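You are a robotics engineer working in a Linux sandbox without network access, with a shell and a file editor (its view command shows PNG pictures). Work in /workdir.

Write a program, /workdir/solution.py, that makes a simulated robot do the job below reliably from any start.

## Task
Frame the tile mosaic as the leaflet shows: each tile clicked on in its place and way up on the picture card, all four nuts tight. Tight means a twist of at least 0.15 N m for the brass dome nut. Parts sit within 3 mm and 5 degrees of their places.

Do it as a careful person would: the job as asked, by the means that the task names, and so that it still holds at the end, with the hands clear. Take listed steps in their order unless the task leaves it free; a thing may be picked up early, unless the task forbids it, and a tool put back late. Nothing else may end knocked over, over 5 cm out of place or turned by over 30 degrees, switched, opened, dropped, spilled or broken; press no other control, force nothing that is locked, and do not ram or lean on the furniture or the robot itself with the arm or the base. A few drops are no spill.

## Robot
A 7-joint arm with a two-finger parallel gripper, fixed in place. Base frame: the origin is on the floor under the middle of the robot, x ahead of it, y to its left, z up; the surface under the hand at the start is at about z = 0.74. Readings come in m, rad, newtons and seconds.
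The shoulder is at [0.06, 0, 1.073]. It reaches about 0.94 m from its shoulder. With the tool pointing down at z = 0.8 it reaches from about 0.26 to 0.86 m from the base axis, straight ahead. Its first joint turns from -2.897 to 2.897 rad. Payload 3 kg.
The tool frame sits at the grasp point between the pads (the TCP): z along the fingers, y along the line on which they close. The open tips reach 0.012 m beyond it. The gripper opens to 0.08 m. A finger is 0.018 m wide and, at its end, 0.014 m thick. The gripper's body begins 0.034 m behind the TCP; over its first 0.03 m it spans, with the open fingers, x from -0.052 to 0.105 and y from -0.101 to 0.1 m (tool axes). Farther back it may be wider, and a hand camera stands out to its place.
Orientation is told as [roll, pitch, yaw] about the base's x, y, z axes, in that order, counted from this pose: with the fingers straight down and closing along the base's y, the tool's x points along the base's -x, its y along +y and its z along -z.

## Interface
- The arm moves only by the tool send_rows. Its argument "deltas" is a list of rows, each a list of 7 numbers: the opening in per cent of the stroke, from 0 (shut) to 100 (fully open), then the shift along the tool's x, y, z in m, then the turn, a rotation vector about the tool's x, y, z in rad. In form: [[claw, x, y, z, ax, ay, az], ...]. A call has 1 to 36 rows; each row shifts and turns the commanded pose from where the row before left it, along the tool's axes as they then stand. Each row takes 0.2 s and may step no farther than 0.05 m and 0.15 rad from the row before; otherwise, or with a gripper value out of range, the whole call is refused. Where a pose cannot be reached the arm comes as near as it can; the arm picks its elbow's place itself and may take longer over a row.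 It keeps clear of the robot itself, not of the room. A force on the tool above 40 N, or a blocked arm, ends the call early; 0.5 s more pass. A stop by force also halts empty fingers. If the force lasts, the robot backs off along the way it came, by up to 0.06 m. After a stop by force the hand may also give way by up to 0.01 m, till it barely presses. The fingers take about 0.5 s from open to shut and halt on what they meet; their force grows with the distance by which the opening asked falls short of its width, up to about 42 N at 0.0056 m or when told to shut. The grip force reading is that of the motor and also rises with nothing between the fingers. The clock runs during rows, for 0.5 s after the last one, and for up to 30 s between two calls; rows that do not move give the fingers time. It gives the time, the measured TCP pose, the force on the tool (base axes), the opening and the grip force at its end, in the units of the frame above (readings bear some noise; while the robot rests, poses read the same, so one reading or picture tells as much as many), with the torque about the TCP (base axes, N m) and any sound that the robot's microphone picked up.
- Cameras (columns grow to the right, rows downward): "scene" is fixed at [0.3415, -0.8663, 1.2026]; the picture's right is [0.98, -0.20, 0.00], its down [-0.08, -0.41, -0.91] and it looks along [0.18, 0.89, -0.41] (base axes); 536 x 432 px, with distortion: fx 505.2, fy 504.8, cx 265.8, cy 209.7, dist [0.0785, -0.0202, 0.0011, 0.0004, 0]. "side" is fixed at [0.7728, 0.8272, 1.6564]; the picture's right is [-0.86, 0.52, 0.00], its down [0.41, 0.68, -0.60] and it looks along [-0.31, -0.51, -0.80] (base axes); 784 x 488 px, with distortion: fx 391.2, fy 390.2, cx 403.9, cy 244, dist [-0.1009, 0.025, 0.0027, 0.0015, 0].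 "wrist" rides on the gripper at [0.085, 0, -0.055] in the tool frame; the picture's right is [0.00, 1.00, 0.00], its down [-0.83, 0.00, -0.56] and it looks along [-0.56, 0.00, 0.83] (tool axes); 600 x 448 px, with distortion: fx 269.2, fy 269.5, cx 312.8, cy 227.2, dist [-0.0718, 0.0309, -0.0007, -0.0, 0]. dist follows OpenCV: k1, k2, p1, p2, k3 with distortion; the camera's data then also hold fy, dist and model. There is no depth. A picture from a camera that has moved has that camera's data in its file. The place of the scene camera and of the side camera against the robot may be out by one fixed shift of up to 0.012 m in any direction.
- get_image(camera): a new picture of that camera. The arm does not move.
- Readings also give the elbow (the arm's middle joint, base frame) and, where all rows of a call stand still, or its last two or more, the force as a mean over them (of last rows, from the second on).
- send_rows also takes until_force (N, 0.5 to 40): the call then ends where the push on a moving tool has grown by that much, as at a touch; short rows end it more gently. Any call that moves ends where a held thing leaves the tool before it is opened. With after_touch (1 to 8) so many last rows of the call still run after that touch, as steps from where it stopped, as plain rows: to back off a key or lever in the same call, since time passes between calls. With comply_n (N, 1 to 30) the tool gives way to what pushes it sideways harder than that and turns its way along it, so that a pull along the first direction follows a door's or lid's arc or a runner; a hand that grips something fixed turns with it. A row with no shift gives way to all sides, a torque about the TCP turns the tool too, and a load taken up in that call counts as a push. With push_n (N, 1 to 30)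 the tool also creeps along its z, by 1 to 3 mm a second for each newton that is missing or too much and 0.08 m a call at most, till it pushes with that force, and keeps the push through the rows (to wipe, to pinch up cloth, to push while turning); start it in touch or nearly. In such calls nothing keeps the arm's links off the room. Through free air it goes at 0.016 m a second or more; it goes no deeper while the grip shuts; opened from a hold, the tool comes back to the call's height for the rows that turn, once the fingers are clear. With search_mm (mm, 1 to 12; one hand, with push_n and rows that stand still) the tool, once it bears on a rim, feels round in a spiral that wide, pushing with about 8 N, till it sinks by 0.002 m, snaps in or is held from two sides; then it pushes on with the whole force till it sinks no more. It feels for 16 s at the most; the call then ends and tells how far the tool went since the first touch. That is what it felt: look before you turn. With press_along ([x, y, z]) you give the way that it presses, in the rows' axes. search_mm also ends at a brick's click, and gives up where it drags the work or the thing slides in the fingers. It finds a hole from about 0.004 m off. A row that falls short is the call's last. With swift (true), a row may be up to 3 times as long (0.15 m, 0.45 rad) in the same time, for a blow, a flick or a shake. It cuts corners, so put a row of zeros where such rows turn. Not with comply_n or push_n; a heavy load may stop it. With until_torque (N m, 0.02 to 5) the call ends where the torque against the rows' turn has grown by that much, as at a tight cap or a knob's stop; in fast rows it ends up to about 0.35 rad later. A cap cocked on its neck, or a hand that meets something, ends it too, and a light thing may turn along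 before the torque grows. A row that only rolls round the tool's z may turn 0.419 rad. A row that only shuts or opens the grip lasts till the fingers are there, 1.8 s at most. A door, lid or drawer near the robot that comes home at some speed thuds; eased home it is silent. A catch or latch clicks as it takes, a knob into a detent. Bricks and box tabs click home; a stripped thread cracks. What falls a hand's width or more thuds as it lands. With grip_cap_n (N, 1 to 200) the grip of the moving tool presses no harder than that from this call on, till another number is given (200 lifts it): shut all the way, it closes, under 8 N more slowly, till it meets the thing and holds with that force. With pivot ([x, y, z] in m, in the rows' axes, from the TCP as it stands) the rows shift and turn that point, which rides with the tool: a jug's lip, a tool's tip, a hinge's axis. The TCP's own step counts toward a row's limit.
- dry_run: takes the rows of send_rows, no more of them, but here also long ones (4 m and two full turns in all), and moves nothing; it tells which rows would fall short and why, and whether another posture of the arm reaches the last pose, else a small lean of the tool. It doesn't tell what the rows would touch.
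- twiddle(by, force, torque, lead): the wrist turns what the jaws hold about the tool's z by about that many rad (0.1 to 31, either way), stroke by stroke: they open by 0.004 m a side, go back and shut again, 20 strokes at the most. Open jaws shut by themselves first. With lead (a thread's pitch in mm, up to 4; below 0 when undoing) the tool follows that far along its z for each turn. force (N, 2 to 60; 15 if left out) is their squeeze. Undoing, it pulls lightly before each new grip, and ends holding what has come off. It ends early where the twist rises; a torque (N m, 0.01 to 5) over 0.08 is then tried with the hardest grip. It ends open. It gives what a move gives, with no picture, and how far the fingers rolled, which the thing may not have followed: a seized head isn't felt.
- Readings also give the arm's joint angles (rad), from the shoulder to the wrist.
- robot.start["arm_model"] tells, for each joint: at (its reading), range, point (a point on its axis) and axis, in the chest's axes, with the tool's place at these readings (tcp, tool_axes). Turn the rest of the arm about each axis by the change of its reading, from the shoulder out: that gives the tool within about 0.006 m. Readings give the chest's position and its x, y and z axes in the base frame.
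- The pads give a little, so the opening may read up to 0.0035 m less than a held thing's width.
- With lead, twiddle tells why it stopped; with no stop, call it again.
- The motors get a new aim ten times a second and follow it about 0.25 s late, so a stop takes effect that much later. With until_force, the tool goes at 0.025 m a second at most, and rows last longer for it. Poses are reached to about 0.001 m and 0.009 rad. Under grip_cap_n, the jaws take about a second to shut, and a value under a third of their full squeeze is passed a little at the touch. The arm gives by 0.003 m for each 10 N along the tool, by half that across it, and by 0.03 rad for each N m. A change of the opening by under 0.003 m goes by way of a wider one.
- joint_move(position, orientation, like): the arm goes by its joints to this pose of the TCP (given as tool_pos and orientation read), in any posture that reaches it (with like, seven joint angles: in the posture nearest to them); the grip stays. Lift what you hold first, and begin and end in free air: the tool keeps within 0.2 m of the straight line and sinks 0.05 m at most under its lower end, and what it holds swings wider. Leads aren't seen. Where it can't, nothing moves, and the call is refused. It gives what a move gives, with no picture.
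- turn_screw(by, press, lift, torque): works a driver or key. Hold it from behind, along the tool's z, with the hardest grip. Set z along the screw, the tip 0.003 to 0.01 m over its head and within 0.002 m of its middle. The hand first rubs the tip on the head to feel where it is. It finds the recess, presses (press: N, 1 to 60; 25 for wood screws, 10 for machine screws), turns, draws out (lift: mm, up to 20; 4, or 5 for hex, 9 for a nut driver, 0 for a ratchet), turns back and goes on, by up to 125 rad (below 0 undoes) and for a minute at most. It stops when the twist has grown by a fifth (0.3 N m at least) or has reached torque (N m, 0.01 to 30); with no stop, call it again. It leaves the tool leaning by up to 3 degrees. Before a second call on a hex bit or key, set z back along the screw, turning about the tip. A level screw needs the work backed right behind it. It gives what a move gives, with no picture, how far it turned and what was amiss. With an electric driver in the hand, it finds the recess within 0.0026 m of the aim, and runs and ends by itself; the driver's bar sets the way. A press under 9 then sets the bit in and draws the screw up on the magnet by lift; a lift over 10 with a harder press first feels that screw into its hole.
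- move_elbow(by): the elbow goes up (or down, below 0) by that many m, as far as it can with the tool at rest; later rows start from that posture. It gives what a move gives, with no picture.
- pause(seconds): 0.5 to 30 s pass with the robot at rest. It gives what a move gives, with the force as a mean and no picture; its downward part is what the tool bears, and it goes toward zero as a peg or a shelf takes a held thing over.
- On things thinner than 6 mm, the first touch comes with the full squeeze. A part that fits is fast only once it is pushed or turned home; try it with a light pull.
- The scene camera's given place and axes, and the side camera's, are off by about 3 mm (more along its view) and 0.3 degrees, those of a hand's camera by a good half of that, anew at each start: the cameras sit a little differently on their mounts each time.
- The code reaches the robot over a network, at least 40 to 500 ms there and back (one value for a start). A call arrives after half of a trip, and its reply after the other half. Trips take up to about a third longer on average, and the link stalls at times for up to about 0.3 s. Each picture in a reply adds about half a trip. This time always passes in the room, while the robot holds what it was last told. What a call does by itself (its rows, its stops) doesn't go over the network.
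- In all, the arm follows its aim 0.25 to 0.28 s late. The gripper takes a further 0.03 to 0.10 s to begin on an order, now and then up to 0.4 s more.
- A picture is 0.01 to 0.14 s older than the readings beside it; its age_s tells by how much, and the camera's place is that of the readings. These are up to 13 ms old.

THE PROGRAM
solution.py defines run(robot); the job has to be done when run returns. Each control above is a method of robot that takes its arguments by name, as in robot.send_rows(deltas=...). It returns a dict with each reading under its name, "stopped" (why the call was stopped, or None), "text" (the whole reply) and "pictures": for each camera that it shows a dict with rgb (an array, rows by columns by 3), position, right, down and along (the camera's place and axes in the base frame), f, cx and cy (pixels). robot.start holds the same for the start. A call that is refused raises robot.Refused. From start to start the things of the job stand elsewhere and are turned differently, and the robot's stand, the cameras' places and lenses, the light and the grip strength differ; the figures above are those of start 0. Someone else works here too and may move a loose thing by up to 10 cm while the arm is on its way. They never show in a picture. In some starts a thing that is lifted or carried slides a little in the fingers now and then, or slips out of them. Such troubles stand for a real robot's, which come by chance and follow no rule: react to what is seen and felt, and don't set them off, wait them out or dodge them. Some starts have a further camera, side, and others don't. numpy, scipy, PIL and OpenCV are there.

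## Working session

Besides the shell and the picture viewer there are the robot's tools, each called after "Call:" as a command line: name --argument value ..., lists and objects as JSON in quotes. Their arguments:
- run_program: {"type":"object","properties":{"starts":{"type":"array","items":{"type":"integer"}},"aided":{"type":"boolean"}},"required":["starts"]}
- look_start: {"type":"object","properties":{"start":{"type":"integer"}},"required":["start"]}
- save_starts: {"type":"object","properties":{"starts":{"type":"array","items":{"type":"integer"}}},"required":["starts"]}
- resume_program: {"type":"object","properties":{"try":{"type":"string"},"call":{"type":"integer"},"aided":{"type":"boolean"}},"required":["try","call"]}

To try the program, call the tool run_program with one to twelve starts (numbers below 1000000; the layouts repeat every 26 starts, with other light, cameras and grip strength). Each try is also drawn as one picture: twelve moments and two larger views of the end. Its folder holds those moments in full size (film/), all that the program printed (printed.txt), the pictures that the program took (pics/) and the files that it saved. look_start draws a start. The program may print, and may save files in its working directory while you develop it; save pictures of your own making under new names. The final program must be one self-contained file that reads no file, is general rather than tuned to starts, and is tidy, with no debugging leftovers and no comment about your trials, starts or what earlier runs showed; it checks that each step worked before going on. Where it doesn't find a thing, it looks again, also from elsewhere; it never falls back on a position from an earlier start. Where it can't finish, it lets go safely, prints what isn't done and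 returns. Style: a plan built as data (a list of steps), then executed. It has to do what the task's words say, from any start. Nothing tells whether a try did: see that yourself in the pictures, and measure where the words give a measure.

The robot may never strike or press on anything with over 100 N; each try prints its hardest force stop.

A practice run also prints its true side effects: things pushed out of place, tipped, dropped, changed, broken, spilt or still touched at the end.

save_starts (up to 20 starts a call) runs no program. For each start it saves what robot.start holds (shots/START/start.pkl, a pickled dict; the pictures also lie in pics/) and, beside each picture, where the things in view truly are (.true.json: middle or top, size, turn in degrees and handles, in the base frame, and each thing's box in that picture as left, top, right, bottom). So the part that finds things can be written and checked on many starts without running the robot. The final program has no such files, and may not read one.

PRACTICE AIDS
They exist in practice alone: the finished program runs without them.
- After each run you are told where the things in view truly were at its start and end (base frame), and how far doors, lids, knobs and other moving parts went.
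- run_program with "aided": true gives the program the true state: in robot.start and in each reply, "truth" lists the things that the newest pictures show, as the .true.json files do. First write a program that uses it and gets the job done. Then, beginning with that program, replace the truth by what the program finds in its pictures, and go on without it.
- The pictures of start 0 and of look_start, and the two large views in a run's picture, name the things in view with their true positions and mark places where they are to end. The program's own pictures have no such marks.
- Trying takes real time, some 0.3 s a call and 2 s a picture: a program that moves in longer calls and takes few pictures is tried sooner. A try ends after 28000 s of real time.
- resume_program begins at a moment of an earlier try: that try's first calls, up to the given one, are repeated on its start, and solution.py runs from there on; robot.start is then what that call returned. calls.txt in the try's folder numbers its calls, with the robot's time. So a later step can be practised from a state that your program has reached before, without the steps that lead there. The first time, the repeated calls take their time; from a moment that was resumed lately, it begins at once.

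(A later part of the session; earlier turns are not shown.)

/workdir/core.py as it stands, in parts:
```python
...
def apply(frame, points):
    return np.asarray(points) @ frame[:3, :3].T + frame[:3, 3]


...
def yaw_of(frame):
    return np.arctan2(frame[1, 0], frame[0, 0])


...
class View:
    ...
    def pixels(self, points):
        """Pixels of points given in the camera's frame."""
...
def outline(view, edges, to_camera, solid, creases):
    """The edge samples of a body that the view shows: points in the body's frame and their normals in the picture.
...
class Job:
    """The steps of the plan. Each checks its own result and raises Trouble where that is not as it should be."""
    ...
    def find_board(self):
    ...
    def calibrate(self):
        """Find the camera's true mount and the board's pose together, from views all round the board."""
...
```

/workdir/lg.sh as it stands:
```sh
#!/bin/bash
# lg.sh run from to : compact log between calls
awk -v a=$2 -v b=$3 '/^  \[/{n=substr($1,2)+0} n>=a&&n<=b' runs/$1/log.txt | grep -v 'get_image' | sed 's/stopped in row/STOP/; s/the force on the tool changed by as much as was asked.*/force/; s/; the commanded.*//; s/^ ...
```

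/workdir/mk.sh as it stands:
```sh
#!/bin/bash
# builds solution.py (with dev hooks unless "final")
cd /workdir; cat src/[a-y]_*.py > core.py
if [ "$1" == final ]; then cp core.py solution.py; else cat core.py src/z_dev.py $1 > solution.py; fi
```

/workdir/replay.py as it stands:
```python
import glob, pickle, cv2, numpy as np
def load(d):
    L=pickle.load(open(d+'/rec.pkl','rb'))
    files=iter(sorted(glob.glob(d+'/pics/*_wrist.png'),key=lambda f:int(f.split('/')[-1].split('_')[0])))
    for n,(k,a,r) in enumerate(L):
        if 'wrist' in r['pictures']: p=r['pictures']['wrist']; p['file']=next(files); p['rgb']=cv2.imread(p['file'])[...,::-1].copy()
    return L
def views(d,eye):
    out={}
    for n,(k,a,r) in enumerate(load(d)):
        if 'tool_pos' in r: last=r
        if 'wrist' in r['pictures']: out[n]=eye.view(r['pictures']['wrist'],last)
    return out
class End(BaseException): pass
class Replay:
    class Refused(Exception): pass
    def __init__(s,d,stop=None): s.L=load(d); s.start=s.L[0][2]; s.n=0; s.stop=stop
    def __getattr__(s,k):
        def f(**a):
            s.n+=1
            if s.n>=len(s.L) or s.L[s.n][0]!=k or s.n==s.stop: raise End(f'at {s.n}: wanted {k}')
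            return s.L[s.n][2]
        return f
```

View /workdir/v/q.png

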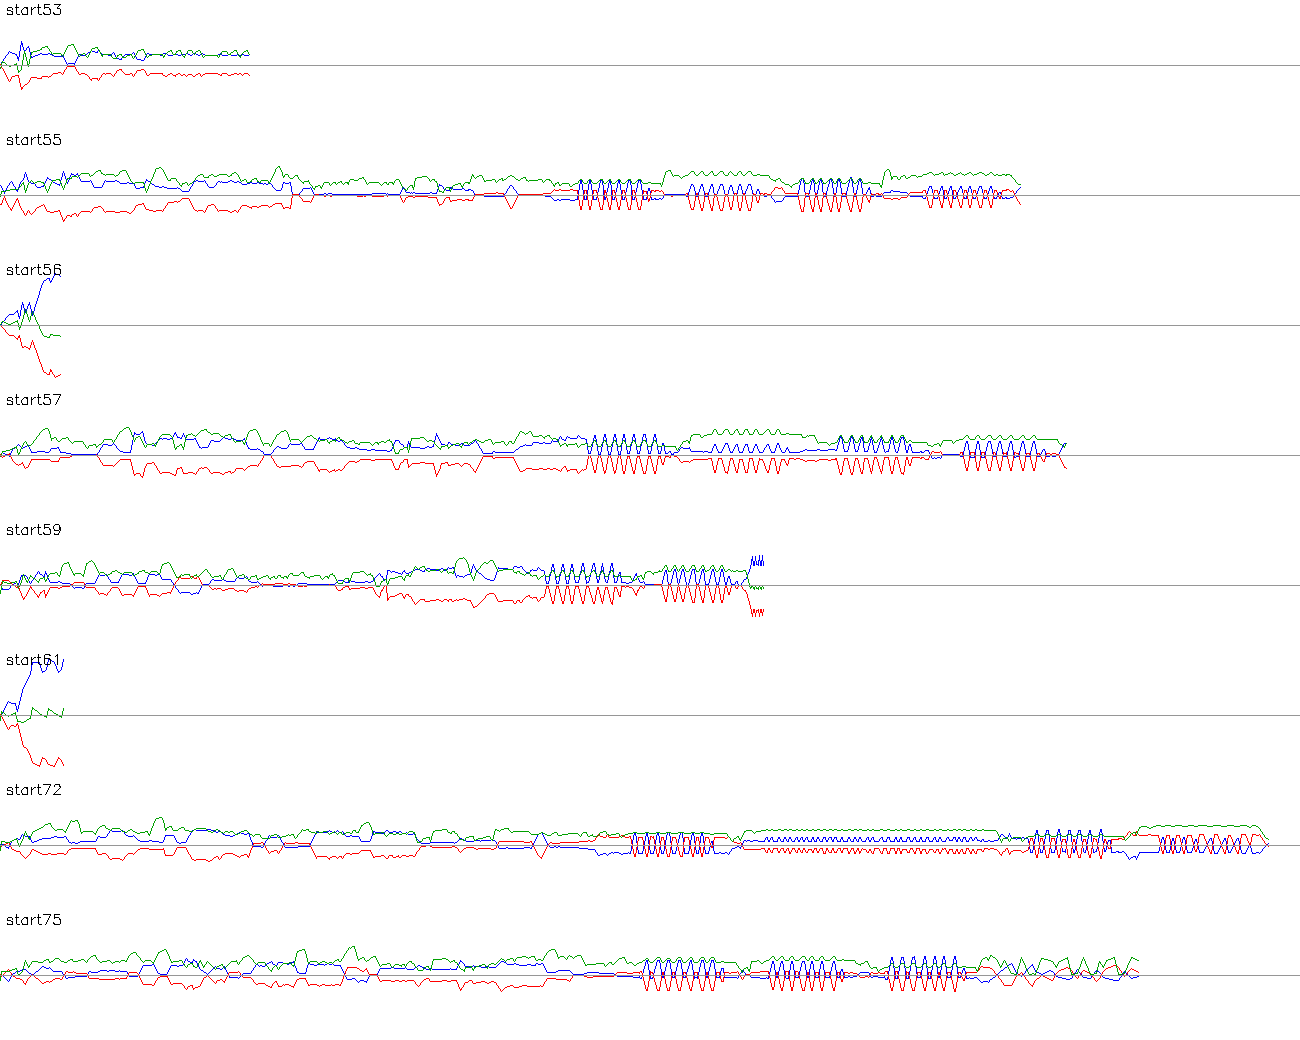

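```bash
cd /workdir && ./lg.sh 014_start61 0 20 170; cat lib.py; ./mk.sh; cat > t20.py <<'E'
from core import *
from replay import *
import core
np.set_printoptions(precision=4, suppress=True, linewidth=200)
d='runs/014_start61'
job=Job(Replay(d))
job.find_board(); print(job.bench.board[:3,3],yaw_of(job.bench.board))
f=core.fit_edges
def g(views,*a,**k):
    r=f(views,*a,**k); print(len(views),r); 
    ims=[]
    for v in views:
        im=np.uint8(v.rgb).copy(); fr=a[1](r[0],v)
        p,n=outline(v,a[0],fr,(),True)
        for x,y in v.pixels(apply(fr,p)): im[int(round(y)),int(round(x))]=(255,0,0)
        ims.append(im)
    while len(ims)<4: ims.append(ims[0]*0)
    cv2.imwrite('v/a.png',np.vstack([np.hstack(ims[:2]),np.hstack(ims[2:4])])[...,::-1])
    return r
core.fit_edges=g
try: job.calibrate()
except BaseException as e: print(repr(e))
E
python3 t20.py
```

```text
STEP find the board 0
[1] n=8 claw=80.0 sum=[ -98.7  -17.  -152.4] | t 2.2 [0.5969 0.0845 1.1479] [0.004 0.349 0.161] F [-0.01 -0.24 0.8] M [0.04 0.0 0.0] w 0.08  
STEP calibrate the camera 2
[3] n=30 claw=80.0 sum=[157.7  71.4 319.5] | t 9.7 [0.4351 -0.2249 0.9025] [0.003 0.354 2.604] F [-0.3 -0.17 -0.13] M [0.02 -0.01 0.02] w 0.08  
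[5] n=17 claw=80.0 sum=[ 34.9 -18.  -13.8] | t 13.9 [0.4645 -0.251 0.9232] [0.005 0.101 1.037] F [0.18 -0.19 0.26] M [0.04 -0.02 0.02] w 0.08  
[7] n=17 claw=80.0 sum=[-6.3  7.1 16.7] | t 18.2 [0.4675 -0.2425 0.9059] [-0.002 0.097 -0.539] F [-0.19 0.05 -0.06] M [0.0 -0.05 -0.04] w 0.08  
[9] n=8 claw=80.0 sum=[100.5  -4.  -28.7] | t 20.6 [0.3769 -0.1929 0.9254] [-0.002 -0.4 -0.546] F [-0.28 0.34 0.3] M [0.0 0.0 0.01] w 0.08  
! calibrate the camera: the views of the board do not agree
[11] n=30 claw=80.0 sum=[ -3.8 -42.7  33.6] | t 27.8 [0.4367 -0.2237 0.9013] [0.0 0.353 2.607] F [-0.21 0.1 0.33] M [0.0 -0.04 0.0] w 0.08  
[13] n=17 claw=80.0 sum=[ 35.8 -16.3 -14.8] | t 32.0 [0.4639 -0.2512 0.9248] [0.003 0.099 1.035] F [0.05 0.02 -0.38] M [0.04 -0.02 -0.02] w 0.08  
[15] n=17 claw=80.0 sum=[-7.   7.2 18.3] | t 36.3 [0.4672 -0.2424 0.9058] [0.002 0.099 -0.537] F [0.01 -0.16 -0.16] M [-0.01 -0.03 0.01] w 0.08  
[17] n=8 claw=80.0 sum=[100.2  -3.7 -28.6] | t 38.7 [0.3764 -0.1922 0.9245] [0.0 -0.398 -0.548] F [-0.4 0.22 0.32] M [-0.04 0.0 0.01] w 0.08  
! calibrate the camera: the views of the board do not agree
[19] n=30 claw=80.0 sum=[ -3.7 -43.3  32.8] | t 45.9 [0.4375 -0.2244 0.9013] [0.002 0.347 2.606] F [-0.04 -0.25 0.13] M [0.02 0.0 -0.01] w 0.08  
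import numpy as np, cv2, pickle, json
from scipy.spatial.transform import Rotation as Rot
R0=np.diag([-1.,1,-1])
def rpy2R(o): return Rot.from_euler('xyz',o).as_matrix()@R0
def R2rpy(R): return Rot.from_matrix(R@R0).as_euler('xyz')
def camR(c): 
    M=np.array([c['right'],c['down'],c['along']],float)
    u,s,vt=np.linalg.svd(M); return u@vt
def K(c): return np.array([[c['f'],0,c['cx']],[0,c.get('fy',c['f']),c['cy']],[0,0,1.]])
def project(c,P):
    P=np.asarray(P,float); q=(P-np.array(c['position']))@camR(c).T
    x=q[...,0]/q[...,2]; y=q[...,1]/q[...,2]
    k1,k2,p1,p2,k3=c.get('dist',[0]*5); r=x*x+y*y; s=1+r*(k1+r*(k2+r*k3))
    return np.stack([c['f']*(x*s+2*p1*x*y+p2*(r+2*x*x))+c['cx'],c.get('fy',c['f'])*(y*s+p1*(r+2*y*y)+2*p2*x*y)+c['cy']],-1)
def ray(c,uv):
    p=cv2.undistortPointsIter(np.array(uv,float).reshape(-1,1,2),K(c),np.array(c.get('dist',[0]*5),float),None,None,(3,50,1e-9)).reshape(-1,2)
    d=np.c_[p,np.ones(len(p))]@camR(c); return d/np.linalg.norm(d,axis=1)[:,None]
def onz(c,uv,z):
    d=ray(c,uv); o=np.array(c['position']); return o+d*((z-o[2])/d[:,2])[:,None]
def tri(obs):
    A=np.zeros((3,3));b=np.zeros(3)
    for c,uv in obs:
        d=ray(c,uv)[0]; M=np.eye(3)-np.outer(d,d); A+=M; b+=M@np.array(c['position'])
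    return np.linalg.solve(A,b)
def load(p):
    c=json.load(open(p+'.json')); c['rgb']=cv2.imread(p+'.png')[...,::-1].copy(); return c
def save(n,rgb,s=1):
    if s!=1: rgb=cv2.resize(rgb,None,fx=s,fy=s,interpolation=cv2.INTER_CUBIC)
    cv2.imwrite(n,rgb[...,::-1] if rgb.ndim==3 else rgb)
def ortho(c,o,ex,ey,w,h,res):
    u,v=np.meshgrid((np.arange(int(w/res))-int(w/res)/2+.5)*res,(np.arange(int(h/res))-int(h/res)/2+.5)*res)
    P=np.array(o)+u[...,None]*np.array(ex)+v[...,None]*np.array(ey)
    uv=project(c,P).astype(np.float32)
    return cv2.remap(c['rgb'],uv[...,0],uv[...,1],cv2.INTER_CUBIC)
[ 0.4835 -0.2574  0.7435] -2.3557949026979217
4 (array([ 0.0023,  0.0011, -0.0027,  0.    ,  0.0001,  0.0004, -0.0015, -0.0013, -0.0003, -0.0034,  0.0029,  0.0004]), np.float64(0.44245927482921704))
Trouble('the views of the board do not agree')
```

View /workdir/v/a.png

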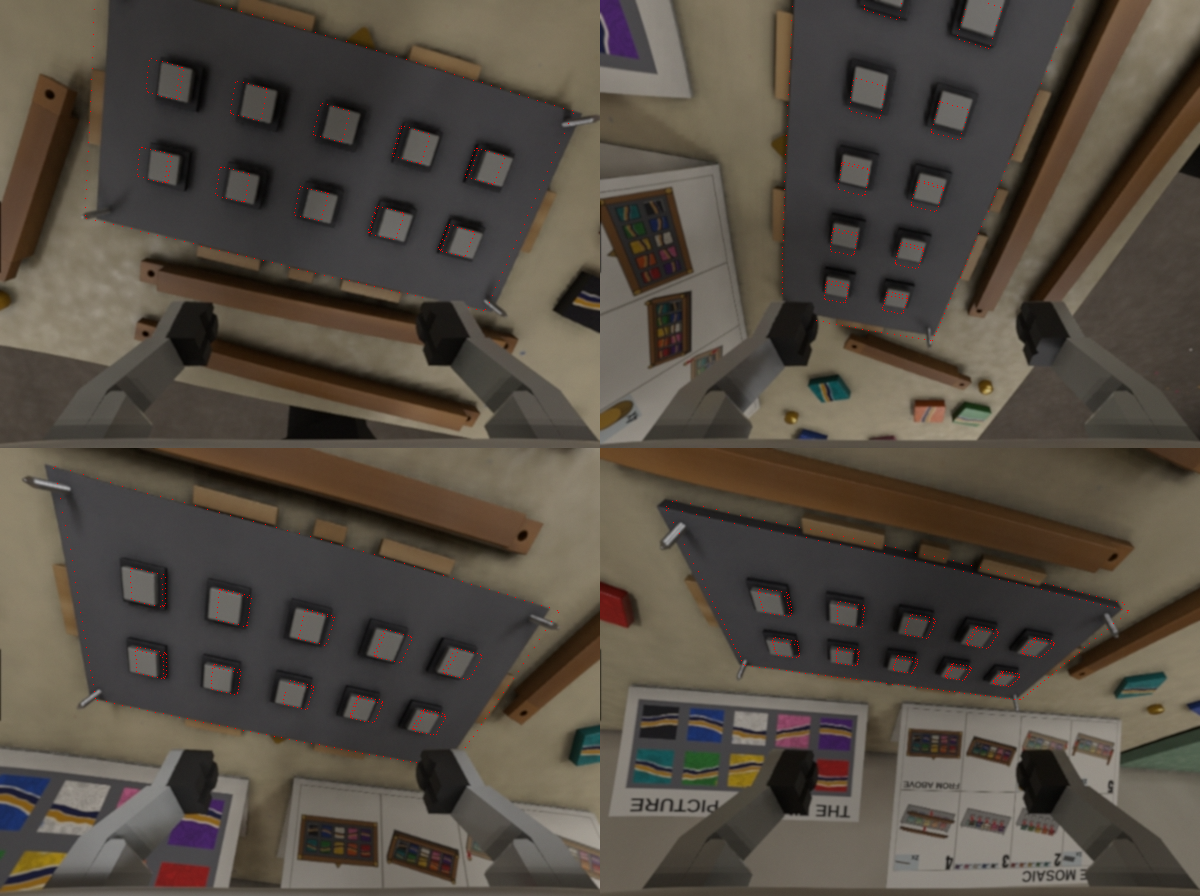

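```bash
cd /workdir && grep -n "STEP\|^!" runs/014_start53/log.txt | tail -12; ./lg.sh 014_start53 70 125 200
```

```text
13:STEP read the picture card 10
16:STEP find the parts 12
23:STEP click on tile 1 of the top row 18
46:STEP click on tile 2 of the top row 35
66:STEP click on tile 3 of the top row 49
90:STEP click on tile 4 of the top row 67
110:STEP click on tile 5 of the top row 81
135:! click on tile 5 of the top row: the tile does not go down into its place
156:! click on tile 5 of the top row: the board does not show as it should
187:! click on tile 5 of the top row: the tile does not go down into its place
208:! click on tile 5 of the top row: the board does not show as it should
216:! Not done: click on tile 5 of the top row; click on tile 1 of the bottom row; click on tile 3 of the bottom row; click on tile 5 of the bottom row; click on tile 2 of the bottom row; click on tile 4 of the bottom row; lay the top rail; lay the bottom rail; lay the left rail; lay the right rail; put on the bottom left nut; tighten the bottom left nut; put on the top right nut; tighten the top right nut; put on the bottom right nut; tighten the bottom right nut; put on the top left nut; tighten the top left nut; look the mosaic over
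[70] n=5 claw=68.0 sum=[ 0.6 -2.1 50.4] | t 138.8 [0.4024 0.3612 0.7787] [-0.002 -0.002 2.002] F [-0.03 0.43 -0.23] M [0.01 -0.02 0.0] w 0.0676  
[71] until_force=6 n=8 claw=68.0 sum=[ 0.  0. 23.] | t 141.1 [0.4023 0.3613 0.7564] [-0.002 -0.002 2.002] F [-1.2 -0.8 -0.2] M [-0.02 -0.02 0.03] w 0.0676  
[72] grip_cap_n=24 n=1 claw=0.0 sum=[0. 0. 0.] | t 142.7 [0.4023 0.3613 0.7563] [-0.002 -0.002 2.002] F [-0.01 -0.02 0.08] M [0.01 0.0 -0.02] w 0.0494  
[73] n=6 claw=0.0 sum=[ -0.1  -0.1 -62. ] | t 144.5 [0.4019 0.3608 0.8181] [-0.002 -0.002 2.002] F [0.7 0.4 -0.1] M [-0.01 0.0 -0.01] w 0.0494  
[74] n=13 claw=0.0 sum=[351.8 -73.3  -0.7] | t 147.8 [0.558 0.0345 0.8179] [-0.004 0.0 1.569] F [0.24 -0.47 0.11] M [0.01 0.04 0.01] w 0.0494  
held tile [-0.5937  0.2655  0.2805] [ -0.0097 -17.8094  -0.2424] 0.93 0.93
board 0.91 [ 0.3418 -1.2265 -0.    ] -0.704189164975508
[76] n=4 claw=0.0 sum=[ 1.3  1.3 34.3] | t 149.6 [0.557 0.0316 0.7844] [-0.004 0.012 1.572] F [0.08 0.27 -0.58] M [0.02 0.0 0.01] w 0.0494  
[77] n=3 claw=0.0 sum=[-1.5  0.2  0.8] | t 150.8 [0.5568 0.0335 0.7845] [0.004 0.017 1.573] F [-0.15 -0.07 -0.28] M [0.03 0.01 -0.02] w 0.0494  
[78] until_force=6 n=11 claw=0.0 sum=[-0.2 -0.1 12.9] | t 153.5 [0.5567 0.0332 0.7742] [0.002 0.014 1.572] F [-1.1 -0.5 -1.3] M [0.08 -0.08 -0.04] w 0.0494 STOP 10: force
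left False [-0.1119  0.1537 -0.402 ]
[79] n=1 claw=60.0 sum=[0. 0. 0.] | t 154.5 [0.5569 0.0333 0.7753] [0.002 0.014 1.572] F [-0.25 -0.24 -0.13] M [0.01 0.02 0.02] w 0.0597  
[80] n=12 claw=60.0 sum=[  1.    0.1 -75. ] | t 157.6 [0.5567 0.0343 0.8494] [0.002 0.014 1.572] F [0.17 0.18 0.3] M [0.0 0.01 0.0] w 0.0597  
confirm tile 4 of the top row 0.99 [0.6565 0.278  0.635 ] [0.4794 3.4141 4.6387]
STEP click on tile 5 of the top row 81
grasp tile 5 of the top row True 0.01 [0.532  0.4126 0.7557] [2.2905 0.     0.    ] 0.068
[82] n=13 claw=80.0 sum=[-355.8 -104.    15.8] | t 161.3 [0.5355 0.4126 0.8284] [0.007 0.007 2.287] F [0.3 0.38 0.19] M [-0.03 0.01 -0.03] w 0.0795  
[84] n=5 claw=68.0 sum=[-3.   2.2 48.7] | t 163.2 [0.5306 0.4142 0.7803] [-0.002 -0.002 2.278] F [0.01 -0.1 -0.39] M [-0.03 -0.02 0.0] w 0.0675  
[85] n=3 claw=68.0 sum=[ 1.7 -0.2  0.6] | t 164.5 [0.5316 0.4131 0.7796] [-0.002 -0.002 2.278] F [-0.01 0.17 -0.09] M [0.02 0.02 0.0] w 0.0675  
[86] until_force=6 n=8 claw=68.0 sum=[ 0.   0.  23.9] | t 166.8 [0.5323 0.4112 0.7561] [-0.002 -0.002 2.278] F [-0.3 -0.4 0.4] M [0.01 0.02 0.0] w 0.0675  
[87] grip_cap_n=24 n=1 claw=0.0 sum=[0. 0. 0.] | t 168.4 [0.5323 0.4116 0.7552] [-0.002 -0.002 2.278] F [0.06 -0.43 0.02] M [-0.02 0.02 0.01] w 0.0494  
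[88] n=6 claw=0.0 sum=[ -0.1  -0.1 -62. ] | t 170.2 [0.5321 0.4121 0.8172] [0.0 -0.002 2.278] F [1.6 -0.1 0.4] M [0.04 0.01 -0.02] w 0.0494  
[89] n=15 claw=0.0 sum=[410.  153.4  -0.9] | t 173.9 [0.5546 -0.0355 0.818] [-0.004 -0.004 1.565] F [0.1 -0.59 -0.31] M [0.01 -0.01 -0.02] w 0.0494  
held tile [-0.7233  0.2405  0.3232] [ -0.2912 -15.0293   1.6639] 0.86 0.86
board 0.85 [ 0.7582 -0.8577  0.0001] -0.4424872723604887
[91] n=4 claw=0.0 sum=[-0.8 -2.4 35.4] | t 175.7 [0.5579 -0.0336 0.7824] [0.0 0.017 1.574] F [0.42 -0.04 -0.74] M [0.0 0.01 0.0] w 0.0494  
[92] n=3 claw=0.0 sum=[ 1.1  0.8 -0.2] | t 177.0 [0.5569 -0.0344 0.7824] [-0.007 0.011 1.574] F [-0.2 -0.1 -0.22] M [-0.02 0.0 -0.01] w 0.0494  
[93] until_force=6 n=10 claw=0.0 sum=[-0.1  0.1 11.8] | t 179.0 [0.5571 -0.0349 0.7775] [-0.006 0.011 1.574] F [-0.3 -1.1 1.0] M [0.01 0.09 0.0] w 0.0492 STOP 7: force
left False [ 0.0071 -0.1679  3.9284]
[94] until_force=6 n=6 claw=0.0 sum=[-0.1  0.   6.9] | t 180.3 [0.5571 -0.0349 0.7775] [-0.003 0.011 1.573] F [-0.4 -0.2 1.6] M [0.02 0.04 -0.01] w 0.0492 STOP 3: force
left False [ 0.0071 -0.1679  3.9284]
[95] push_n=6 search_mm=4 n=3 claw=0.0 sum=[0. 0. 0.] | t 184.5 [0.557 -0.0354 0.7775] [-0.005 0.01 1.574] F [0.35 0.9 5.58] M [0.03 0.05 0.05] w 0.0492 STOP 3: it sank and bears again or is held from
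left True [-0.0929 -0.6679  3.9284]
[96] until_force=6 n=6 claw=0.0 sum=[-0.1  0.   6.9] | t 185.8 [0.557 -0.0354 0.7775] [-0.003 0.01 1.574] F [0.0 0.0 0.2] M [0.02 0.01 0.03] w 0.0492 STOP 4: force
left False [-0.0929 -0.6679  3.9284]
[97] push_n=6 search_mm=4 n=3 claw=0.0 sum=[0. 0. 0.] | t 191.3 [0.5592 -0.0328 0.7772] [-0.003 0.009 1.593] F [-0.23 0.73 5.82] M [-0.03 0.06 -0.03] w 0.0491 STOP 3: it sank and bears again or is hel
left True [2.1071 1.9321 3.6284]
! click on tile 5 of the top row: the tile does not go down into its place
[98] n=5 claw=0.0 sum=[  0.4  -0.1 -49.5] | t 192.9 [0.559 -0.033 0.8275] [-0.004 0.01 1.595] F [-1.0 0.4 -1.5] M [-0.02 0.02 0.01] w 0.0491  {'heard': 'pop'}
[99] n=9 claw=0.0 sum=[202.2 -53.2  12.4] | t 195.7 [0.5841 -0.2401 0.8171] [0.0 0.012 1.227] F [0.15 -0.66 -0.26] M [0.01 0.0 0.02] w 0.0491  
TILT teal poured tile [0.585 -0.239 0.803] -111.0 5
held tile [0.1245 0.0728 4.7476] [-0.1589 68.4774  1.4669] 0.19 0.82
[101] n=5 claw=0.0 sum=[ 3.4 -0.8 48.9] | t 198.0 [0.5842 -0.2438 0.7684] [-0.003 -0.051 1.229] F [0.06 0.18 -0.55] M [0.0 0.0 0.01] w 0.0491  
[102] until_force=3 n=14 claw=0.0 sum=[ 0.8  0.  16. ] | t 200.5 [0.5848 -0.2451 0.76] [-0.003 -0.051 1.229] F [-0.4 0.1 -0.8] M [-0.04 0.03 0.02] w 0.0491 STOP 9: force
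[103] n=1 claw=60.0 sum=[0. 0. 0.] | t 201.6 [0.5848 -0.2451 0.76] [-0.003 -0.051 1.229] F [0.01 0.08 -0.22] M [0.0 0.0 0.02] w 0.0601  
[104] n=12 claw=60.0 sum=[ -3.8  -0.2 -74.9] | t 204.7 [0.5837 -0.2457 0.836] [-0.003 -0.051 1.229] F [-0.12 -0.17 0.12] M [0.0 0.02 -0.01] w 0.0601  
grasp tile 5 of the top row True 0.0 [ 0.5846 -0.2401  0.7557] [1.2264 0.     0.    ] 0.068
[105] n=4 claw=80.0 sum=[-5.3  1.   5.6] | t 206.2 [0.5854 -0.2395 0.8314] [-0.004 -0.002 1.227] F [0.0 -0.18 0.09] M [0.01 0.02 -0.02] w 0.08  
[107] n=5 claw=68.0 sum=[ 3.  -1.1 51.7] | t 208.2 [0.5859 -0.2428 0.7804] [0.005 -0.007 1.22] F [0.01 -0.13 0.0] M [0.03 0.02 0.01] w 0.0679  
[108] until_force=6 n=9 claw=68.0 sum=[ 0.2 -0.1 24.7] | t 210.6 [0.5855 -0.2431 0.7536] [0.005 -0.007 1.22] F [-1.0 -0.3 0.3] M [-0.01 0.01 -0.01] w 0.0679  
[109] grip_cap_n=24 n=1 claw=0.0 sum=[0. 0. 0.] | t 212.2 [0.5856 -0.2433 0.7538] [0.007 0.0 1.213] F [0.04 -0.01 -0.04] M [0.0 0.0 0.0] w 0.0496  
[110] n=6 claw=0.0 sum=[  0.    0.4 -62. ] | t 214.1 [0.5843 -0.2436 0.8152] [0.007 0.0 1.215] F [-0.3 0.7 0.6] M [0.02 0.0 -0.02] w 0.0496  
[111] n=9 claw=0.0 sum=[-198.4   71.7   -0.1] | t 216.6 [0.5564 -0.0325 0.8169] [0.004 0.004 1.565] F [0.23 0.56 0.18] M [-0.06 0.01 -0.01] w 0.0496  
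held tile [-0.8143  0.2943  0.2685] [ -0.1962 -20.3226   0.6705] 0.88 0.88
board 0.37 [ 0.7582 -0.8577  0.0001] -0.4424872723604887
! click on tile 5 of the top row: the board does not show as it should
[113] n=9 claw=0.0 sum=[199.9 -62.1   2.6] | t 219.5 [0.5868 -0.2405 0.8162] [0.005 0.016 1.203] F [0.18 -0.6 -0.36] M [-0.01 -0.06 0.0] w 0.0496  
held tile [0.0291 0.0116 0.0681] [-0.3389  1.9208  0.082 ] 0.95 0.95
[115] n=5 claw=0.0 sum=[ 0.6  1.6 54.1] | t 221.5 [0.5839 -0.2421 0.7624] [0.007 0.017 1.203] F [0.06 -0.04 -0.33] M [0.01 -0.02 -0.01] w 0.0496  
[116] until_force=3 n=14 claw=0.0 sum=[-0.3 -0.1 16. ] | t 223.8 [0.5838 -0.2429 0.7541] [0.007 0.017 1.203] F [0.3 -0.1 0.3] M [0.01 -0.01 0.01] w 0.0496 STOP 8: force
[117] n=1 claw=60.0 sum=[0. 0. 0.] | t 224.8 [0.5832 -0.2424 0.7541] [0.007 0.017 1.203] F [-0.06 -0.23 0.16] M [0.01 0.02 -0.03] w 0.0603  
[118] n=12 claw=60.0 sum=[  1.3   0.5 -75. ] | t 227.9 [0.5836 -0.2407 0.8288] [0.007 0.017 1.203] F [0.23 0.04 0.34] M [0.01 0.03 0.0] w 0.0603  
grasp tile 5 of the top row True 0.0 [ 0.5846 -0.2401  0.7557] [1.1979 0.     0.    ] 0.068
[119] n=4 claw=80.0 sum=[-0.9 -0.7 -1.9] | t 229.4 [0.5843 -0.2403 0.8316] [0.0 0.002 1.194] F [-0.01 0.02 -0.1] M [0.01 0.02 0.01] w 0.08  
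[121] n=5 claw=68.0 sum=[ 2.3 -0.9 51.9] | t 231.4 [0.5837 -0.243 0.7784] [0.004 0.002 1.204] F [0.23 0.12 -0.52] M [-0.02 0.04 0.01] w 0.0679  
[122] until_force=6 n=8 claw=68.0 sum=[-0.  -0.1 22.7] | t 233.7 [0.5846 -0.244 0.7564] [0.004 0.002 1.204] F [0.1 -0.1 -1.0] M [0.02 0.03 0.04] w 0.0679  
[123] grip_cap_n=24 n=1 claw=0.0 sum=[0. 0. 0.] | t 235.2 [0.5847 -0.244 0.7565] [0.004 0.002 1.204] F [-0.17 -0.19 -0.07] M [0.01 -0.05 -0.03] w 0.0496  
[124] n=6 claw=0.0 sum=[  0.1   0.2 -62. ] | t 237.1 [0.5847 -0.2436 0.819] [0.004 0.002 1.204] F [-0.3 0.6 -0.4] M [0.0 0.02 0.01] w 0.0496  
[125] n=9 claw=0.0 sum=[-197.4   73.3    0.4] | t 239.6 [0.5564 -0.0343 0.8175] [0.002 0.002 1.568] F [-0.11 0.41 -0.29] M [0.0 -0.04 -0.06] w 0.0496  
```

```bash
cd /workdir && python3 - <<'E'
import pickle,glob,re, numpy as np
np.set_printoptions(precision=2, suppress=True, linewidth=200)
for d in sorted(glob.glob('runs/014_start*')):
    L=pickle.load(open(d+'/rec.pkl','rb'))
    print(d[-7:],'heard:',' '.join(f"{i}:{r['heard']}" for i,(k,a,r) in enumerate(L) if r.get('heard')))
    print('   stops:',' | '.join(f"{i}:{r['stopped'][15:50]}" for i,(k,a,r) in enumerate(L) if r.get('stopped') and 'as much as' not in r['stopped'] and 'torque' not in r['stopped']))
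    T=open(d+'/log.txt').read().split('\n')
    print('   press',sum(l.startswith('press') for l in T),'search',sum(l.startswith('left True') for l in T))
    for n,l in enumerate(T):
        if l.startswith('held'):
            v=np.array([float(x) for x in re.findall(r'-?\d+\.?\d*(?:e-?\d+)?',l)])
            if np.abs(v[:3]).max()>1.5 or v[-1]<.7 or v[-2]<.6 or abs(v[4])>35: print('     ',l.split('[')[0],v)
E
```

```text
start53 heard: 32:snap 46:snap 63:snap 78:snap 93:snap 98:pop 129:snap 134:pop
   stops: 95:3: it sank and bears again, or is h | 97:3: it sank and bears again, or is h | 131:3: it sank and bears again, or is h | 133:3: it sank and bears again, or is h
   press 0 search 4
      held tile  [ 0.12  0.07  4.75 -0.16 68.48  1.47  0.19  0.82]
      held tile  [ 0.12 -0.02  2.36 -0.39 33.12  0.79  0.36  0.88]
start55 heard: 49:snap 66:snap 99:snap 114:snap 130:snap 143:snap 159:snap 184:snap 199:snap 200:pop 217:snap 234:snap 236:pop 237:pop 241:snap 249:snap 268:pop 273:snap 289:pop 294:snap 313:pop 318:snap 342:pop 347:snap
   stops: 234:3: it sank and bears again, or is h | 340:3: it sank and bears again, or is h
   press 11 search 2
      held tile  [ 3.66  0.08  2.93  1.07  5.81 -2.27  0.34  0.95]
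start56 heard: 
   stops: 
   press 0 search 0
start57 heard: 46:snap 65:snap 97:snap 112:snap 127:snap 143:snap 157:snap 175:snap 191:snap 192:pop 201:snap 218:snap 219:pop 233:snap 254:pop 259:snap 276:pop 281:snap 302:pop 307:snap 325:pop, pop 330:snap 334:snap
   stops: 219:1: the force on the tool passed its
   press 10 search 0
start59 heard: 32:snap 48:snap 62:snap 79:snap 96:snap 114:snap 115:pop 121:snap 136:snap 151:snap 168:pop 173:snap 185:snap 201:snap 203:pop 212:snap 231:pop 236:snap 257:pop 262:snap 281:pop, pop 286:snap 290:snap 326:pop 331:snap
   stops: 114:3: it sank and bears again, or is h | 201:3: it sank and bears again, or is h | 324:3: it sank and bears again, or is h
   press 12 search 3
start61 heard: 
   stops: 
   press 0 search 0
start72 heard: 30:snap 48:snap 65:snap 80:snap 110:snap 127:snap 142:snap 158:snap 176:snap 177:pop 179:pop 183:snap 195:snap 211:snap 212:pop 213:pop 218:snap 230:snap 250:pop 255:snap 323:pop, pop 328:snap 332:snap
   stops: 48:3: it sank and bears again, or is h | 110:3: it sank and bears again, or is h | 177:1: the force on the tool passed its | 212:1: the force on the tool passed its | 275:1: the force on the tool passed its | 297:3: it sank and bears again, or is h | 321:3: it sank and bears again, or is h
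   press 11 search 4
start75 heard: 28:snap 42:snap 58:snap 59:pop 68:snap 81:snap 98:snap 127:snap 142:snap 158:snap 174:snap 175:pop, pop 184:snap 188:snap 216:snap 217:pop 230:snap 249:pop 254:snap 272:pop 277:snap 294:pop, pop 299:snap 303:snap 338:pop 343:snap
   stops: 108:7: the held thing left the tool; th | 336:3: it sank and bears again, or is h | 558:10: the held thing left the tool; t
   press 13 search 1
      held tile  [ 0.11  0.13  3.62  0.14 29.59 -0.12  0.26  0.91]
```

```bash
cd /workdir && s(){ ./lg.sh 014_start$1 $2 $3 260 | grep -v "^grasp\|^STEP" | sed 's/STOP \([0-9]*\): it sank.*{/SANK {/'; echo; }; s 57 189 195; s 57 216 222; s 72 174 180; s 75 56 60; s 59 110 116; s 57 250 256; s 57 322 326
```

```text
[189] n=3 claw=0.0 sum=[ 0.7  1.7 -0.4] | t 378.7 [0.5129 0.3253 0.7806] [0.0 0.005 -0.784] F [0.04 -0.09 -0.05] M [-0.01 0.01 0.01] w 0.0496  
[190] n=3 claw=0.0 sum=[-1.1 -0.6 -0.7] | t 380.0 [0.5133 0.3241 0.7818] [0.004 -0.003 -0.782] F [0.17 -0.23 0.01] M [0.02 0.02 -0.01] w 0.0496  
[191] until_force=6 n=11 claw=0.0 sum=[ 0.  -0.1 12.5] | t 382.9 [0.5126 0.3236 0.7731] [0.002 -0.002 -0.782] F [0.5 0.1 0.9] M [-0.02 0.05 0.04] w 0.0496 STOP 11: force
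left False [-0.6259 -0.4782  0.8256]
[192] n=1 claw=51.5 sum=[0. 0. 0.] | t 384.2 [0.513 0.3234 0.7728] [0.002 0.0 -0.78] F [-0.98 -0.76 0.2] M [0.0 -0.01 -0.01] w 0.052  {'heard': 'pop'}
[193] n=12 claw=51.5 sum=[  0.    0.1 -75. ] | t 387.4 [0.5138 0.3238 0.8478] [0.004 0.0 -0.782] F [0.24 0.04 0.05] M [-0.01 -0.02 0.06] w 0.052  
confirm tile 2 of the bottom row 0.97 [-0.0644 -0.0583  0.4685] [-0.5147 -5.3789 -1.6402]
press 8 9
[195] n=4 claw=0.0 sum=[-0.2 -0.4 31.4] | t 389.2 [0.5129 0.3246 0.8153] [0.002 0.0 -0.782] F [0.03 0.29 -0.43] M [0.0 0.0 0.02] w 0.0217  

[216] n=3 claw=0.0 sum=[ 0.5 -0.4  0.2] | t 428.5 [0.6084 0.2298 0.7809] [0.002 0.014 2.358] F [-0.24 0.51 -0.14] M [0.0 -0.02 0.0] w 0.0494  
[217] until_force=6 n=10 claw=0.0 sum=[-0.2 -0.  10.9] | t 430.7 [0.6087 0.2303 0.7777] [0.002 0.014 2.358] F [-0.6 0.1 0.9] M [0.02 0.02 0.02] w 0.0494 STOP 8: force
left False [0.6386 0.1259 4.7217]
[218] until_force=6 n=7 claw=0.0 sum=[-0.1 -0.   7.7] | t 432.6 [0.6078 0.2304 0.7725] [0.0 0.011 2.358] F [-0.1 -1.1 1.2] M [0.08 0.12 0.02] w 0.0494 STOP 6: force
left False [-0.2614  0.2259 -0.4783]
[219] n=1 claw=51.5 sum=[0. 0. 0.] | t 433.9 [0.608 0.23 0.774] [-0.004 0.012 2.363] F [-5.15 -2.69 2.77] M [-0.04 0.06 -0.03] w 0.0518 STOP 1: the force on the tool passed its limit at 40 N (the readings are from af {'heard': 'pop'}
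[220] n=1 claw=51.5 sum=[0. 0. 0.] | t 434.8 [0.6078 0.2296 0.7741] [-0.002 0.012 2.362] F [0.17 -0.03 0.02] M [0.0 0.02 -0.03] w 0.0513  
[221] n=12 claw=51.5 sum=[  0.9  -0.1 -75. ] | t 437.9 [0.6072 0.229 0.848] [-0.002 0.012 2.362] F [0.01 0.14 -0.08] M [-0.04 0.04 0.01] w 0.0513  
confirm tile 4 of the bottom row 0.98 [-0.017  -0.5988  0.9355] [-0.1419  2.3613  0.4503]
press 9 10

[174] n=3 claw=0.0 sum=[-0.7 -0.4  0.4] | t 376.9 [0.591 0.1652 0.783] [-0.005 0.023 -1.562] F [0.19 0.22 -0.55] M [0.02 0.02 0.03] w 0.0492  
[175] n=3 claw=0.0 sum=[0.5 0.2 0.2] | t 378.4 [0.5915 0.1663 0.7828] [-0.002 0.032 -1.571] F [-0.04 -0.04 -0.29] M [0.01 -0.03 0.0] w 0.0492  
[176] until_force=6 n=11 claw=0.0 sum=[-0.4  0.  12. ] | t 381.6 [0.5911 0.1662 0.7742] [-0.002 0.025 -1.571] F [-1.1 0.3 0.6] M [-0.12 0.03 -0.01] w 0.0492 STOP 11: force
left False [-0.0894  0.4843  0.43  ]
[177] n=1 claw=51.5 sum=[0. 0. 0.] | t 382.6 [0.5899 0.1664 0.7732] [-0.005 0.019 -1.573] F [-2.41 -0.79 2.03] M [-0.03 0.0 0.01] w 0.0604 STOP 1: the force on the tool passed its limit at 40 N (the readings are from af {'heard': 'pop'}
[178] n=1 claw=51.5 sum=[0. 0. 0.] | t 383.9 [0.5902 0.1664 0.7734] [-0.003 0.019 -1.573] F [1.09 -0.15 0.27] M [0.01 -0.01 0.01] w 0.0519  
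[179] n=12 claw=51.5 sum=[  1.4  -0.2 -75. ] | t 387.1 [0.5898 0.1655 0.8483] [-0.005 0.019 -1.573] F [-0.19 0.11 -0.18] M [0.01 0.01 0.01] w 0.0518  {'heard': 'pop'}
confirm tile 2 of the bottom row 0.97 [-0.3969 -0.4378  2.3589] [-0.1228 -8.7856  0.0376]
press 7 9

[56] n=3 claw=0.0 sum=[-0.3 -0.   0.1] | t 122.8 [0.6571 0.1996 0.7837] [-0.003 0.01 -0.005] F [-0.09 0.2 -0.45] M [0.02 0.01 0.01] w 0.0497  
[57] n=3 claw=0.0 sum=[-0.5  0.1 -0. ] | t 124.2 [0.6583 0.1996 0.7834] [-0.003 0.01 -0.005] F [-0.13 -0.07 0.09] M [-0.01 -0.01 -0.02] w 0.0497  
[58] until_force=6 n=10 claw=0.0 sum=[-0.1  0.  11.7] | t 127.2 [0.6574 0.1996 0.775] [-0.003 0.012 -0.005] F [-0.3 -0.2 0.9] M [-0.01 0.01 -0.04] w 0.0497 STOP 10: force
left False [-0.209  -0.0734  0.2676]
[59] n=1 claw=51.5 sum=[0. 0. 0.] | t 128.7 [0.6573 0.2 0.7752] [-0.007 0.014 0.002] F [-0.11 -0.97 0.46] M [0.0 0.02 0.02] w 0.0516  {'heard': 'pop'}
[60] n=12 claw=51.5 sum=[  1.   -0.5 -75. ] | t 131.9 [0.6577 0.1999 0.8502] [-0.007 0.014 0.002] F [0.11 0.15 0.41] M [-0.01 -0.03 0.02] w 0.0511  

[110] n=4 claw=0.0 sum=[ 1.  -0.4 37. ] | t 213.5 [0.5115 -0.2543 0.7818] [0.005 0.011 2.363] F [0.45 -0.11 -0.23] M [0.08 -0.03 0.0] w 0.0495  
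[111] n=3 claw=0.0 sum=[ 0.8 -0.1 -0.9] | t 214.7 [0.5124 -0.2547 0.7826] [0.005 0.01 2.354] F [0.3 -0.01 -0.41] M [0.02 -0.02 -0.04] w 0.0495  
[112] until_force=6 n=10 claw=0.0 sum=[-0.1 -0.1 11.9] | t 216.5 [0.5128 -0.255 0.779] [0.005 0.01 2.354] F [-0.7 0.2 -0.2] M [0.03 0.01 -0.03] w 0.0495 STOP 6: force
left False [ 0.6324 -0.2537  5.2986]
[113] until_force=6 n=7 claw=0.0 sum=[-0.1 -0.   8.3] | t 217.9 [0.5125 -0.2547 0.7785] [0.005 0.01 2.354] F [-0.7 0.1 1.2] M [0.03 -0.01 0.03] w 0.0495 STOP 4: force
left False [0.3324 0.0463 4.7986]
[114] push_n=6 search_mm=4 n=3 claw=0.0 sum=[0. 0. 0.] | t 220.2 [0.5119 -0.2546 0.7739] [0.005 0.007 2.355] F [-1.5 0.63 3.71] M [-0.01 -0.01 -0.03] w 0.0495 STOP 3: it sank and bears again or is held from two sides
left True [-0.2676  0.1463  0.1986]
[115] n=2 claw=0.0 sum=[-0.2  0.1 -1.1] | t 221.3 [0.5121 -0.2546 0.776] [0.005 0.007 2.355] F [-0.8 0.0 -0.5] M [0.0 0.01 0.01] w 0.0495  {'heard': 'pop'}
[116] n=1 claw=60.0 sum=[0. 0. 0.] | t 222.6 [0.5121 -0.2546 0.7759] [0.005 0.007 2.355] F [-0.11 -0.1 0.14] M [0.02 0.01 0.0] w 0.0605  

[250] n=3 claw=0.0 sum=[ 2.7 -0.5 -0.1] | t 487.0 [0.6445 0.362 0.8032] [0.012 -0.007 2.36] F [0.21 -0.15 -1.12] M [-0.02 -0.01 0.0] w 0.0216  
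[251] n=3 claw=0.0 sum=[-1.   1.2 -0.5] | t 488.3 [0.6435 0.3625 0.8039] [0.0 -0.004 2.36] F [-0.24 -0.34 -0.9] M [-0.01 -0.04 0.01] w 0.0216  
[252] n=3 claw=0.0 sum=[0.1 0.8 0.1] | t 489.6 [0.6415 0.3612 0.8042] [0.0 -0.004 2.36] F [-0.16 0.09 -1.05] M [0.04 0.01 0.02] w 0.0216  
[253] until_force=6 n=30 claw=0.0 sum=[ 0.1  0.  35.4] | t 496.6 [0.643 0.3619 0.7713] [0.002 -0.004 2.36] F [-0.4 -0.5 1.3] M [-0.26 -0.17 -0.11] w 0.0216 STOP 30: force
left False [ 0.0448  0.0371 -0.4534]
[254] n=1 claw=23.5 sum=[0. 0. 0.] | t 498.1 [0.643 0.3617 0.771] [0.004 -0.007 2.36] F [0.82 0.78 -0.08] M [0.0 0.01 -0.02] w 0.0232  {'heard': 'pop'}
[255] n=12 claw=23.5 sum=[ -0.5   0.3 -75. ] | t 501.1 [0.6422 0.3633 0.8445] [0.004 -0.007 2.36] F [-0.31 0.03 0.39] M [-0.01 -0.03 -0.03] w 0.0232  
confirm the top rail 0.98 [ 0.2432  0.347  -0.9348] [-1.2538 -6.2883  0.855 ]
press 9 10

[322] n=4 claw=0.0 sum=[ 1.   1.3 26.8] | t 630.2 [0.713 0.1717 0.7977] [-0.001 0.003 0.791] F [0.33 0.38 -0.72] M [-0.01 -0.02 0.0] w 0.021  
[323] n=3 claw=0.0 sum=[ 1.  -1.6  2.8] | t 631.5 [0.7139 0.1699 0.7941] [0.0 0.003 0.791] F [0.28 -0.02 -0.21] M [-0.03 0.02 -0.01] w 0.021  
[324] until_force=6 n=21 claw=0.0 sum=[-0.1  0.  24.2] | t 635.9 [0.7145 0.1702 0.7726] [0.0 0.003 0.791] F [-0.3 -0.1 0.3] M [0.04 0.02 0.04] w 0.021 STOP 19: force
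left False [ 1.0738  0.3492 -0.2709]
[325] n=1 claw=23.5 sum=[0. 0. 0.] | t 637.0 [0.7142 0.1695 0.773] [-0.004 0.004 0.782] F [0.54 -0.73 -0.17] M [0.0 0.0 -0.01] w 0.0232  {'heard': 'pop pop'}
[326] n=12 claw=23.5 sum=[  0.3  -0.3 -75. ] | t 640.1 [0.7147 0.1713 0.8479] [-0.004 0.004 0.782] F [0.17 0.01 0.22] M [-0.04 -0.01 -0.03] w 0.0232  
```

```bash
cd /workdir && s(){ ./lg.sh 014_start$1 $2 $3 240 | sed 's/STOP \([0-9]*\): it sank.*{/SANK {/'; echo; }; s 75 104 111; s 75 554 572; python3 - <<'E'
import pickle
L=pickle.load(open('/workdir/runs/014_start75/rec.pkl','rb'))
print(L[108][2]['text'][:900]); print(L[558][2]['text'][:500])
for i in (108,558,560):
  print(i,[ (t['name'],t['centre'],t.get('tilt')) for t in L[i][2].get('truth',[]) if 'nut' in t['name']])
E
```

```text
[104] n=5 claw=68.0 sum=[ 0.3  0.3 50.7] | t 222.1 [0.5201 -0.1614 0.7796] [0.002 0.002 -2.175] F [0.25 0.01 -0.16] M [0.02 0.01 -0.03] w 0.0685  
[105] until_force=6 n=8 claw=68.0 sum=[-0.  -0.  23.1] | t 224.5 [0.5202 -0.162 0.757] [0.002 0.002 -2.175] F [1.1 0.6 0.7] M [0.01 -0.03 0.0] w 0.0685  
[106] grip_cap_n=24 n=1 claw=0.0 sum=[0. 0. 0.] | t 226.1 [0.5202 -0.1618 0.757] [0.002 0.002 -2.175] F [-0.14 -0.18 0.04] M [0.0 0.0 0.02] w 0.0495  
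[107] n=6 claw=0.0 sum=[  0.1   0.1 -62. ] | t 228.1 [0.5197 -0.162 0.8185] [0.0 0.002 -2.175] F [0.1 -0.1 0.0] M [0.0 -0.01 -0.01] w 0.0495  
[108] n=29 claw=0.0 sum=[327.6 237.9   0.5] | t 230.2 [0.5341 -0.0636 0.819] [0.003 -0.002 -1.721] F [-0.1 3.2 0.5] M [-0.22 0.0 0.03] w 0.0035 STOP 7: the held thing left the tool
! click on tile 1 of the bottom row: the arm fell short (STOP 7: the held thing left the tool
[109] n=1 claw=9.5 sum=[0. 0. 0.] | t 231.2 [0.5345 -0.0656 0.8185] [0.002 -0.005 -1.728] F [0.0 -0.38 0.49] M [0.0 0.0 -0.01] w 0.0099  
[110] n=17 claw=9.5 sum=[-149.9   27.2 -319.5] | t 235.4 [0.6565 -0.2552 1.1062] [0.007 0.398 -0.396] F [-0.4 -0.11 0.56] M [0.04 -0.01 0.01] w 0.0099  

[554] n=5 claw=40.0 sum=[-1.   0.4 50.7] | t 1156.8 [0.4733 0.5245 0.7802] [0.0 0.002 -2.269] F [-0.15 0.2 -0.29] M [0.0 0.03 0.02] w 0.0402  
[555] until_force=6 n=9 claw=40.0 sum=[-0.   0.  24.7] | t 1159.4 [0.4723 0.5244 0.7559] [0.0 0.002 -2.269] F [0.5 -0.6 -0.3] M [0.02 -0.01 -0.02] w 0.0402  
[556] grip_cap_n=24 n=1 claw=0.0 sum=[0. 0. 0.] | t 1161.0 [0.4728 0.5247 0.7559] [0.0 0.002 -2.267] F [-0.19 0.03 -0.06] M [0.01 -0.03 0.0] w 0.0208  
[557] n=6 claw=0.0 sum=[  0.1   0.  -62. ] | t 1163.0 [0.4727 0.5249 0.817] [0.0 0.0 -2.269] F [0.4 0.2 -1.4] M [-0.04 0.0 0.02] w 0.0208  
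[558] n=10 claw=0.0 sum=[ 85.3 262.3  -0.8] | t 1165.6 [0.7112 0.3822 0.8181] [-0.003 -0.002 -2.611] F [1.58 -0.96 -0.54] M [-0.01 0.0 0.03] w 0.0 STOP 10: the held thing left the tool
! put on the top left nut: the arm fell short (STOP 10: the held thing left the tool
[559] n=1 claw=6.0 sum=[0. 0. 0.] | t 1166.8 [0.7111 0.3823 0.8181] [-0.003 0.0 -2.611] F [-0.22 0.02 -0.04] M [0.0 -0.01 0.01] w 0.006  
[560] n=30 claw=6.0 sum=[-164.9   -1.3 -272.8] | t 1173.7 [0.5548 0.5577 1.0908] [-0.002 0.003 0.848] F [-0.31 -0.19 0.21] M [-0.03 -0.03 0.04] w 0.006  
TILT brass dome nut [0.686 0.406 0.751] -35.0 90
[562] n=12 claw=6.0 sum=[ 189.4 -263.4   28.6] | t 1177.3 [0.569 0.2288 1.1012] [0.002 0.505 0.424] F [0.03 -0.7 0.2] M [0.0 0.01 0.0] w 0.006  
TILT brass dome nut [0.686 0.406 0.751] -35.0 90
[564] n=16 claw=6.0 sum=[ -66.4 -470.2  -34.8] | t 1181.8 [0.6555 -0.2536 1.1039] [0.007 0.403 -0.405] F [0.01 -0.11 0.43] M [0.0 0.03 0.02] w 0.006  
TILT brass dome nut [0.686 0.406 0.751] -35.0 90
[566] n=14 claw=6.0 sum=[ 53.2  55.6 111.3] | t 1190.2 [0.5511 -0.2116 1.0185] [-0.004 0.302 0.873] F [0.21 -0.1 -0.3] M [0.02 -0.05 -0.03] w 0.006  
TILT brass dome nut [0.686 0.406 0.751] -35.0 90
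[568] n=14 claw=6.0 sum=[-363.2  156.9 -113.6] | t 1195.3 [0.5224 0.2112 1.0185] [-0.004 0.296 1.705] F [-0.35 0.85 -0.13] M [0.02 -0.03 -0.03] w 0.006  
TILT brass dome nut [0.686 0.406 0.751] -35.0 90
[570] n=12 claw=6.0 sum=[-294.1 -190.4  -42.2] | t 1201.9 [0.5889 0.5627 1.0082] [0.005 0.002 2.21] F [0.08 0.46 0.14] M [-0.01 -0.01 -0.01] w 0.006  
TILT brass dome nut [0.686 0.406 0.751] -35.0 90
[572] n=36 claw=6.0 sum=[ 318.3 -261.3    8.6] | t 1210.9 [0.5486 -0.0601 1.0168] [-0.002 0.234 -0.824] F [0.6 -1.0 0.6] M [0.01 -0.03 -0.01] w 0.006  

t: 230.2
tool_pos: [0.5341, -0.0636, 0.819]
orientation: [0.003, -0.002, -1.721]
force: [-0.1, 3.2, 0.5]
moment: [-0.22, 0.0, 0.03]
width: 0.0035
grip_force: 0.0
joint angles: [0.548, 0.374, -0.611, 2.442, 0.513, 0.436, 1.22]
elbow: [0.2342, 0.0539, 1.3435]
joints allow a turn about the tool's z of: [1.222, -5.934]
chest position: [-0.0001, 0.0006, 1.073]
chest axes: [[1.0, 0.0002, 0.0001], [-0.0002, 1.0, -0.0005], [-0.0001, 0.0005, 1.0]]
stopped in row 7: the held thing left the tool; the commanded pose is now the measured one
t: 1165.6
tool_pos: [0.7112, 0.3822, 0.8181]
orientation: [-0.003, -0.002, -2.611]
force: [-0.3, -0.1, 0.2]
mean force: [1.58, -0.96, -0.54]
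moment: [-0.01, 0.0, 0.03]
width: 0.0
grip_force: 0.1
joint angles: [0.321, 1.0, 0.309, 1.216, -0.311, 0.97, -3.0]
elbow: [0.3446, 0.1189, 1.1759]
joints allow a turn about the tool's z of: [5.585, -0.698]
chest position: [0.0, 0.0, 1.073]
chest axes: [[1.0, -0.0001, 0.0], [0.0001, 1.0, 0.0], [0.0, 0.0, 1.0]]
stopped in row 10: the held thing left the tool;
108 [('brass dome nut', [0.53, 0.489, 0.747], 0), ('brass dome nut', [0.473, 0.525, 0.747], 0), ('brass dome nut', [0.554, -0.314, 0.747], 0), ('brass dome nut', [0.444, -0.134, 0.747], 0)]
558 [('brass dome nut', [0.54, 0.384, 0.779], 0), ('brass dome nut', [0.686, 0.406, 0.751], 90), ('brass dome nut', [0.539, 0.016, 0.779], 0), ('brass dome nut', [0.709, 0.015, 0.779], 0)]
560 [('brass dome nut', [0.54, 0.384, 0.779], 0), ('brass dome nut', [0.686, 0.406, 0.751], 90), ('brass dome nut', [0.539, 0.016, 0.779], 0), ('brass dome nut', [0.709, 0.015, 0.779], 0)]
```

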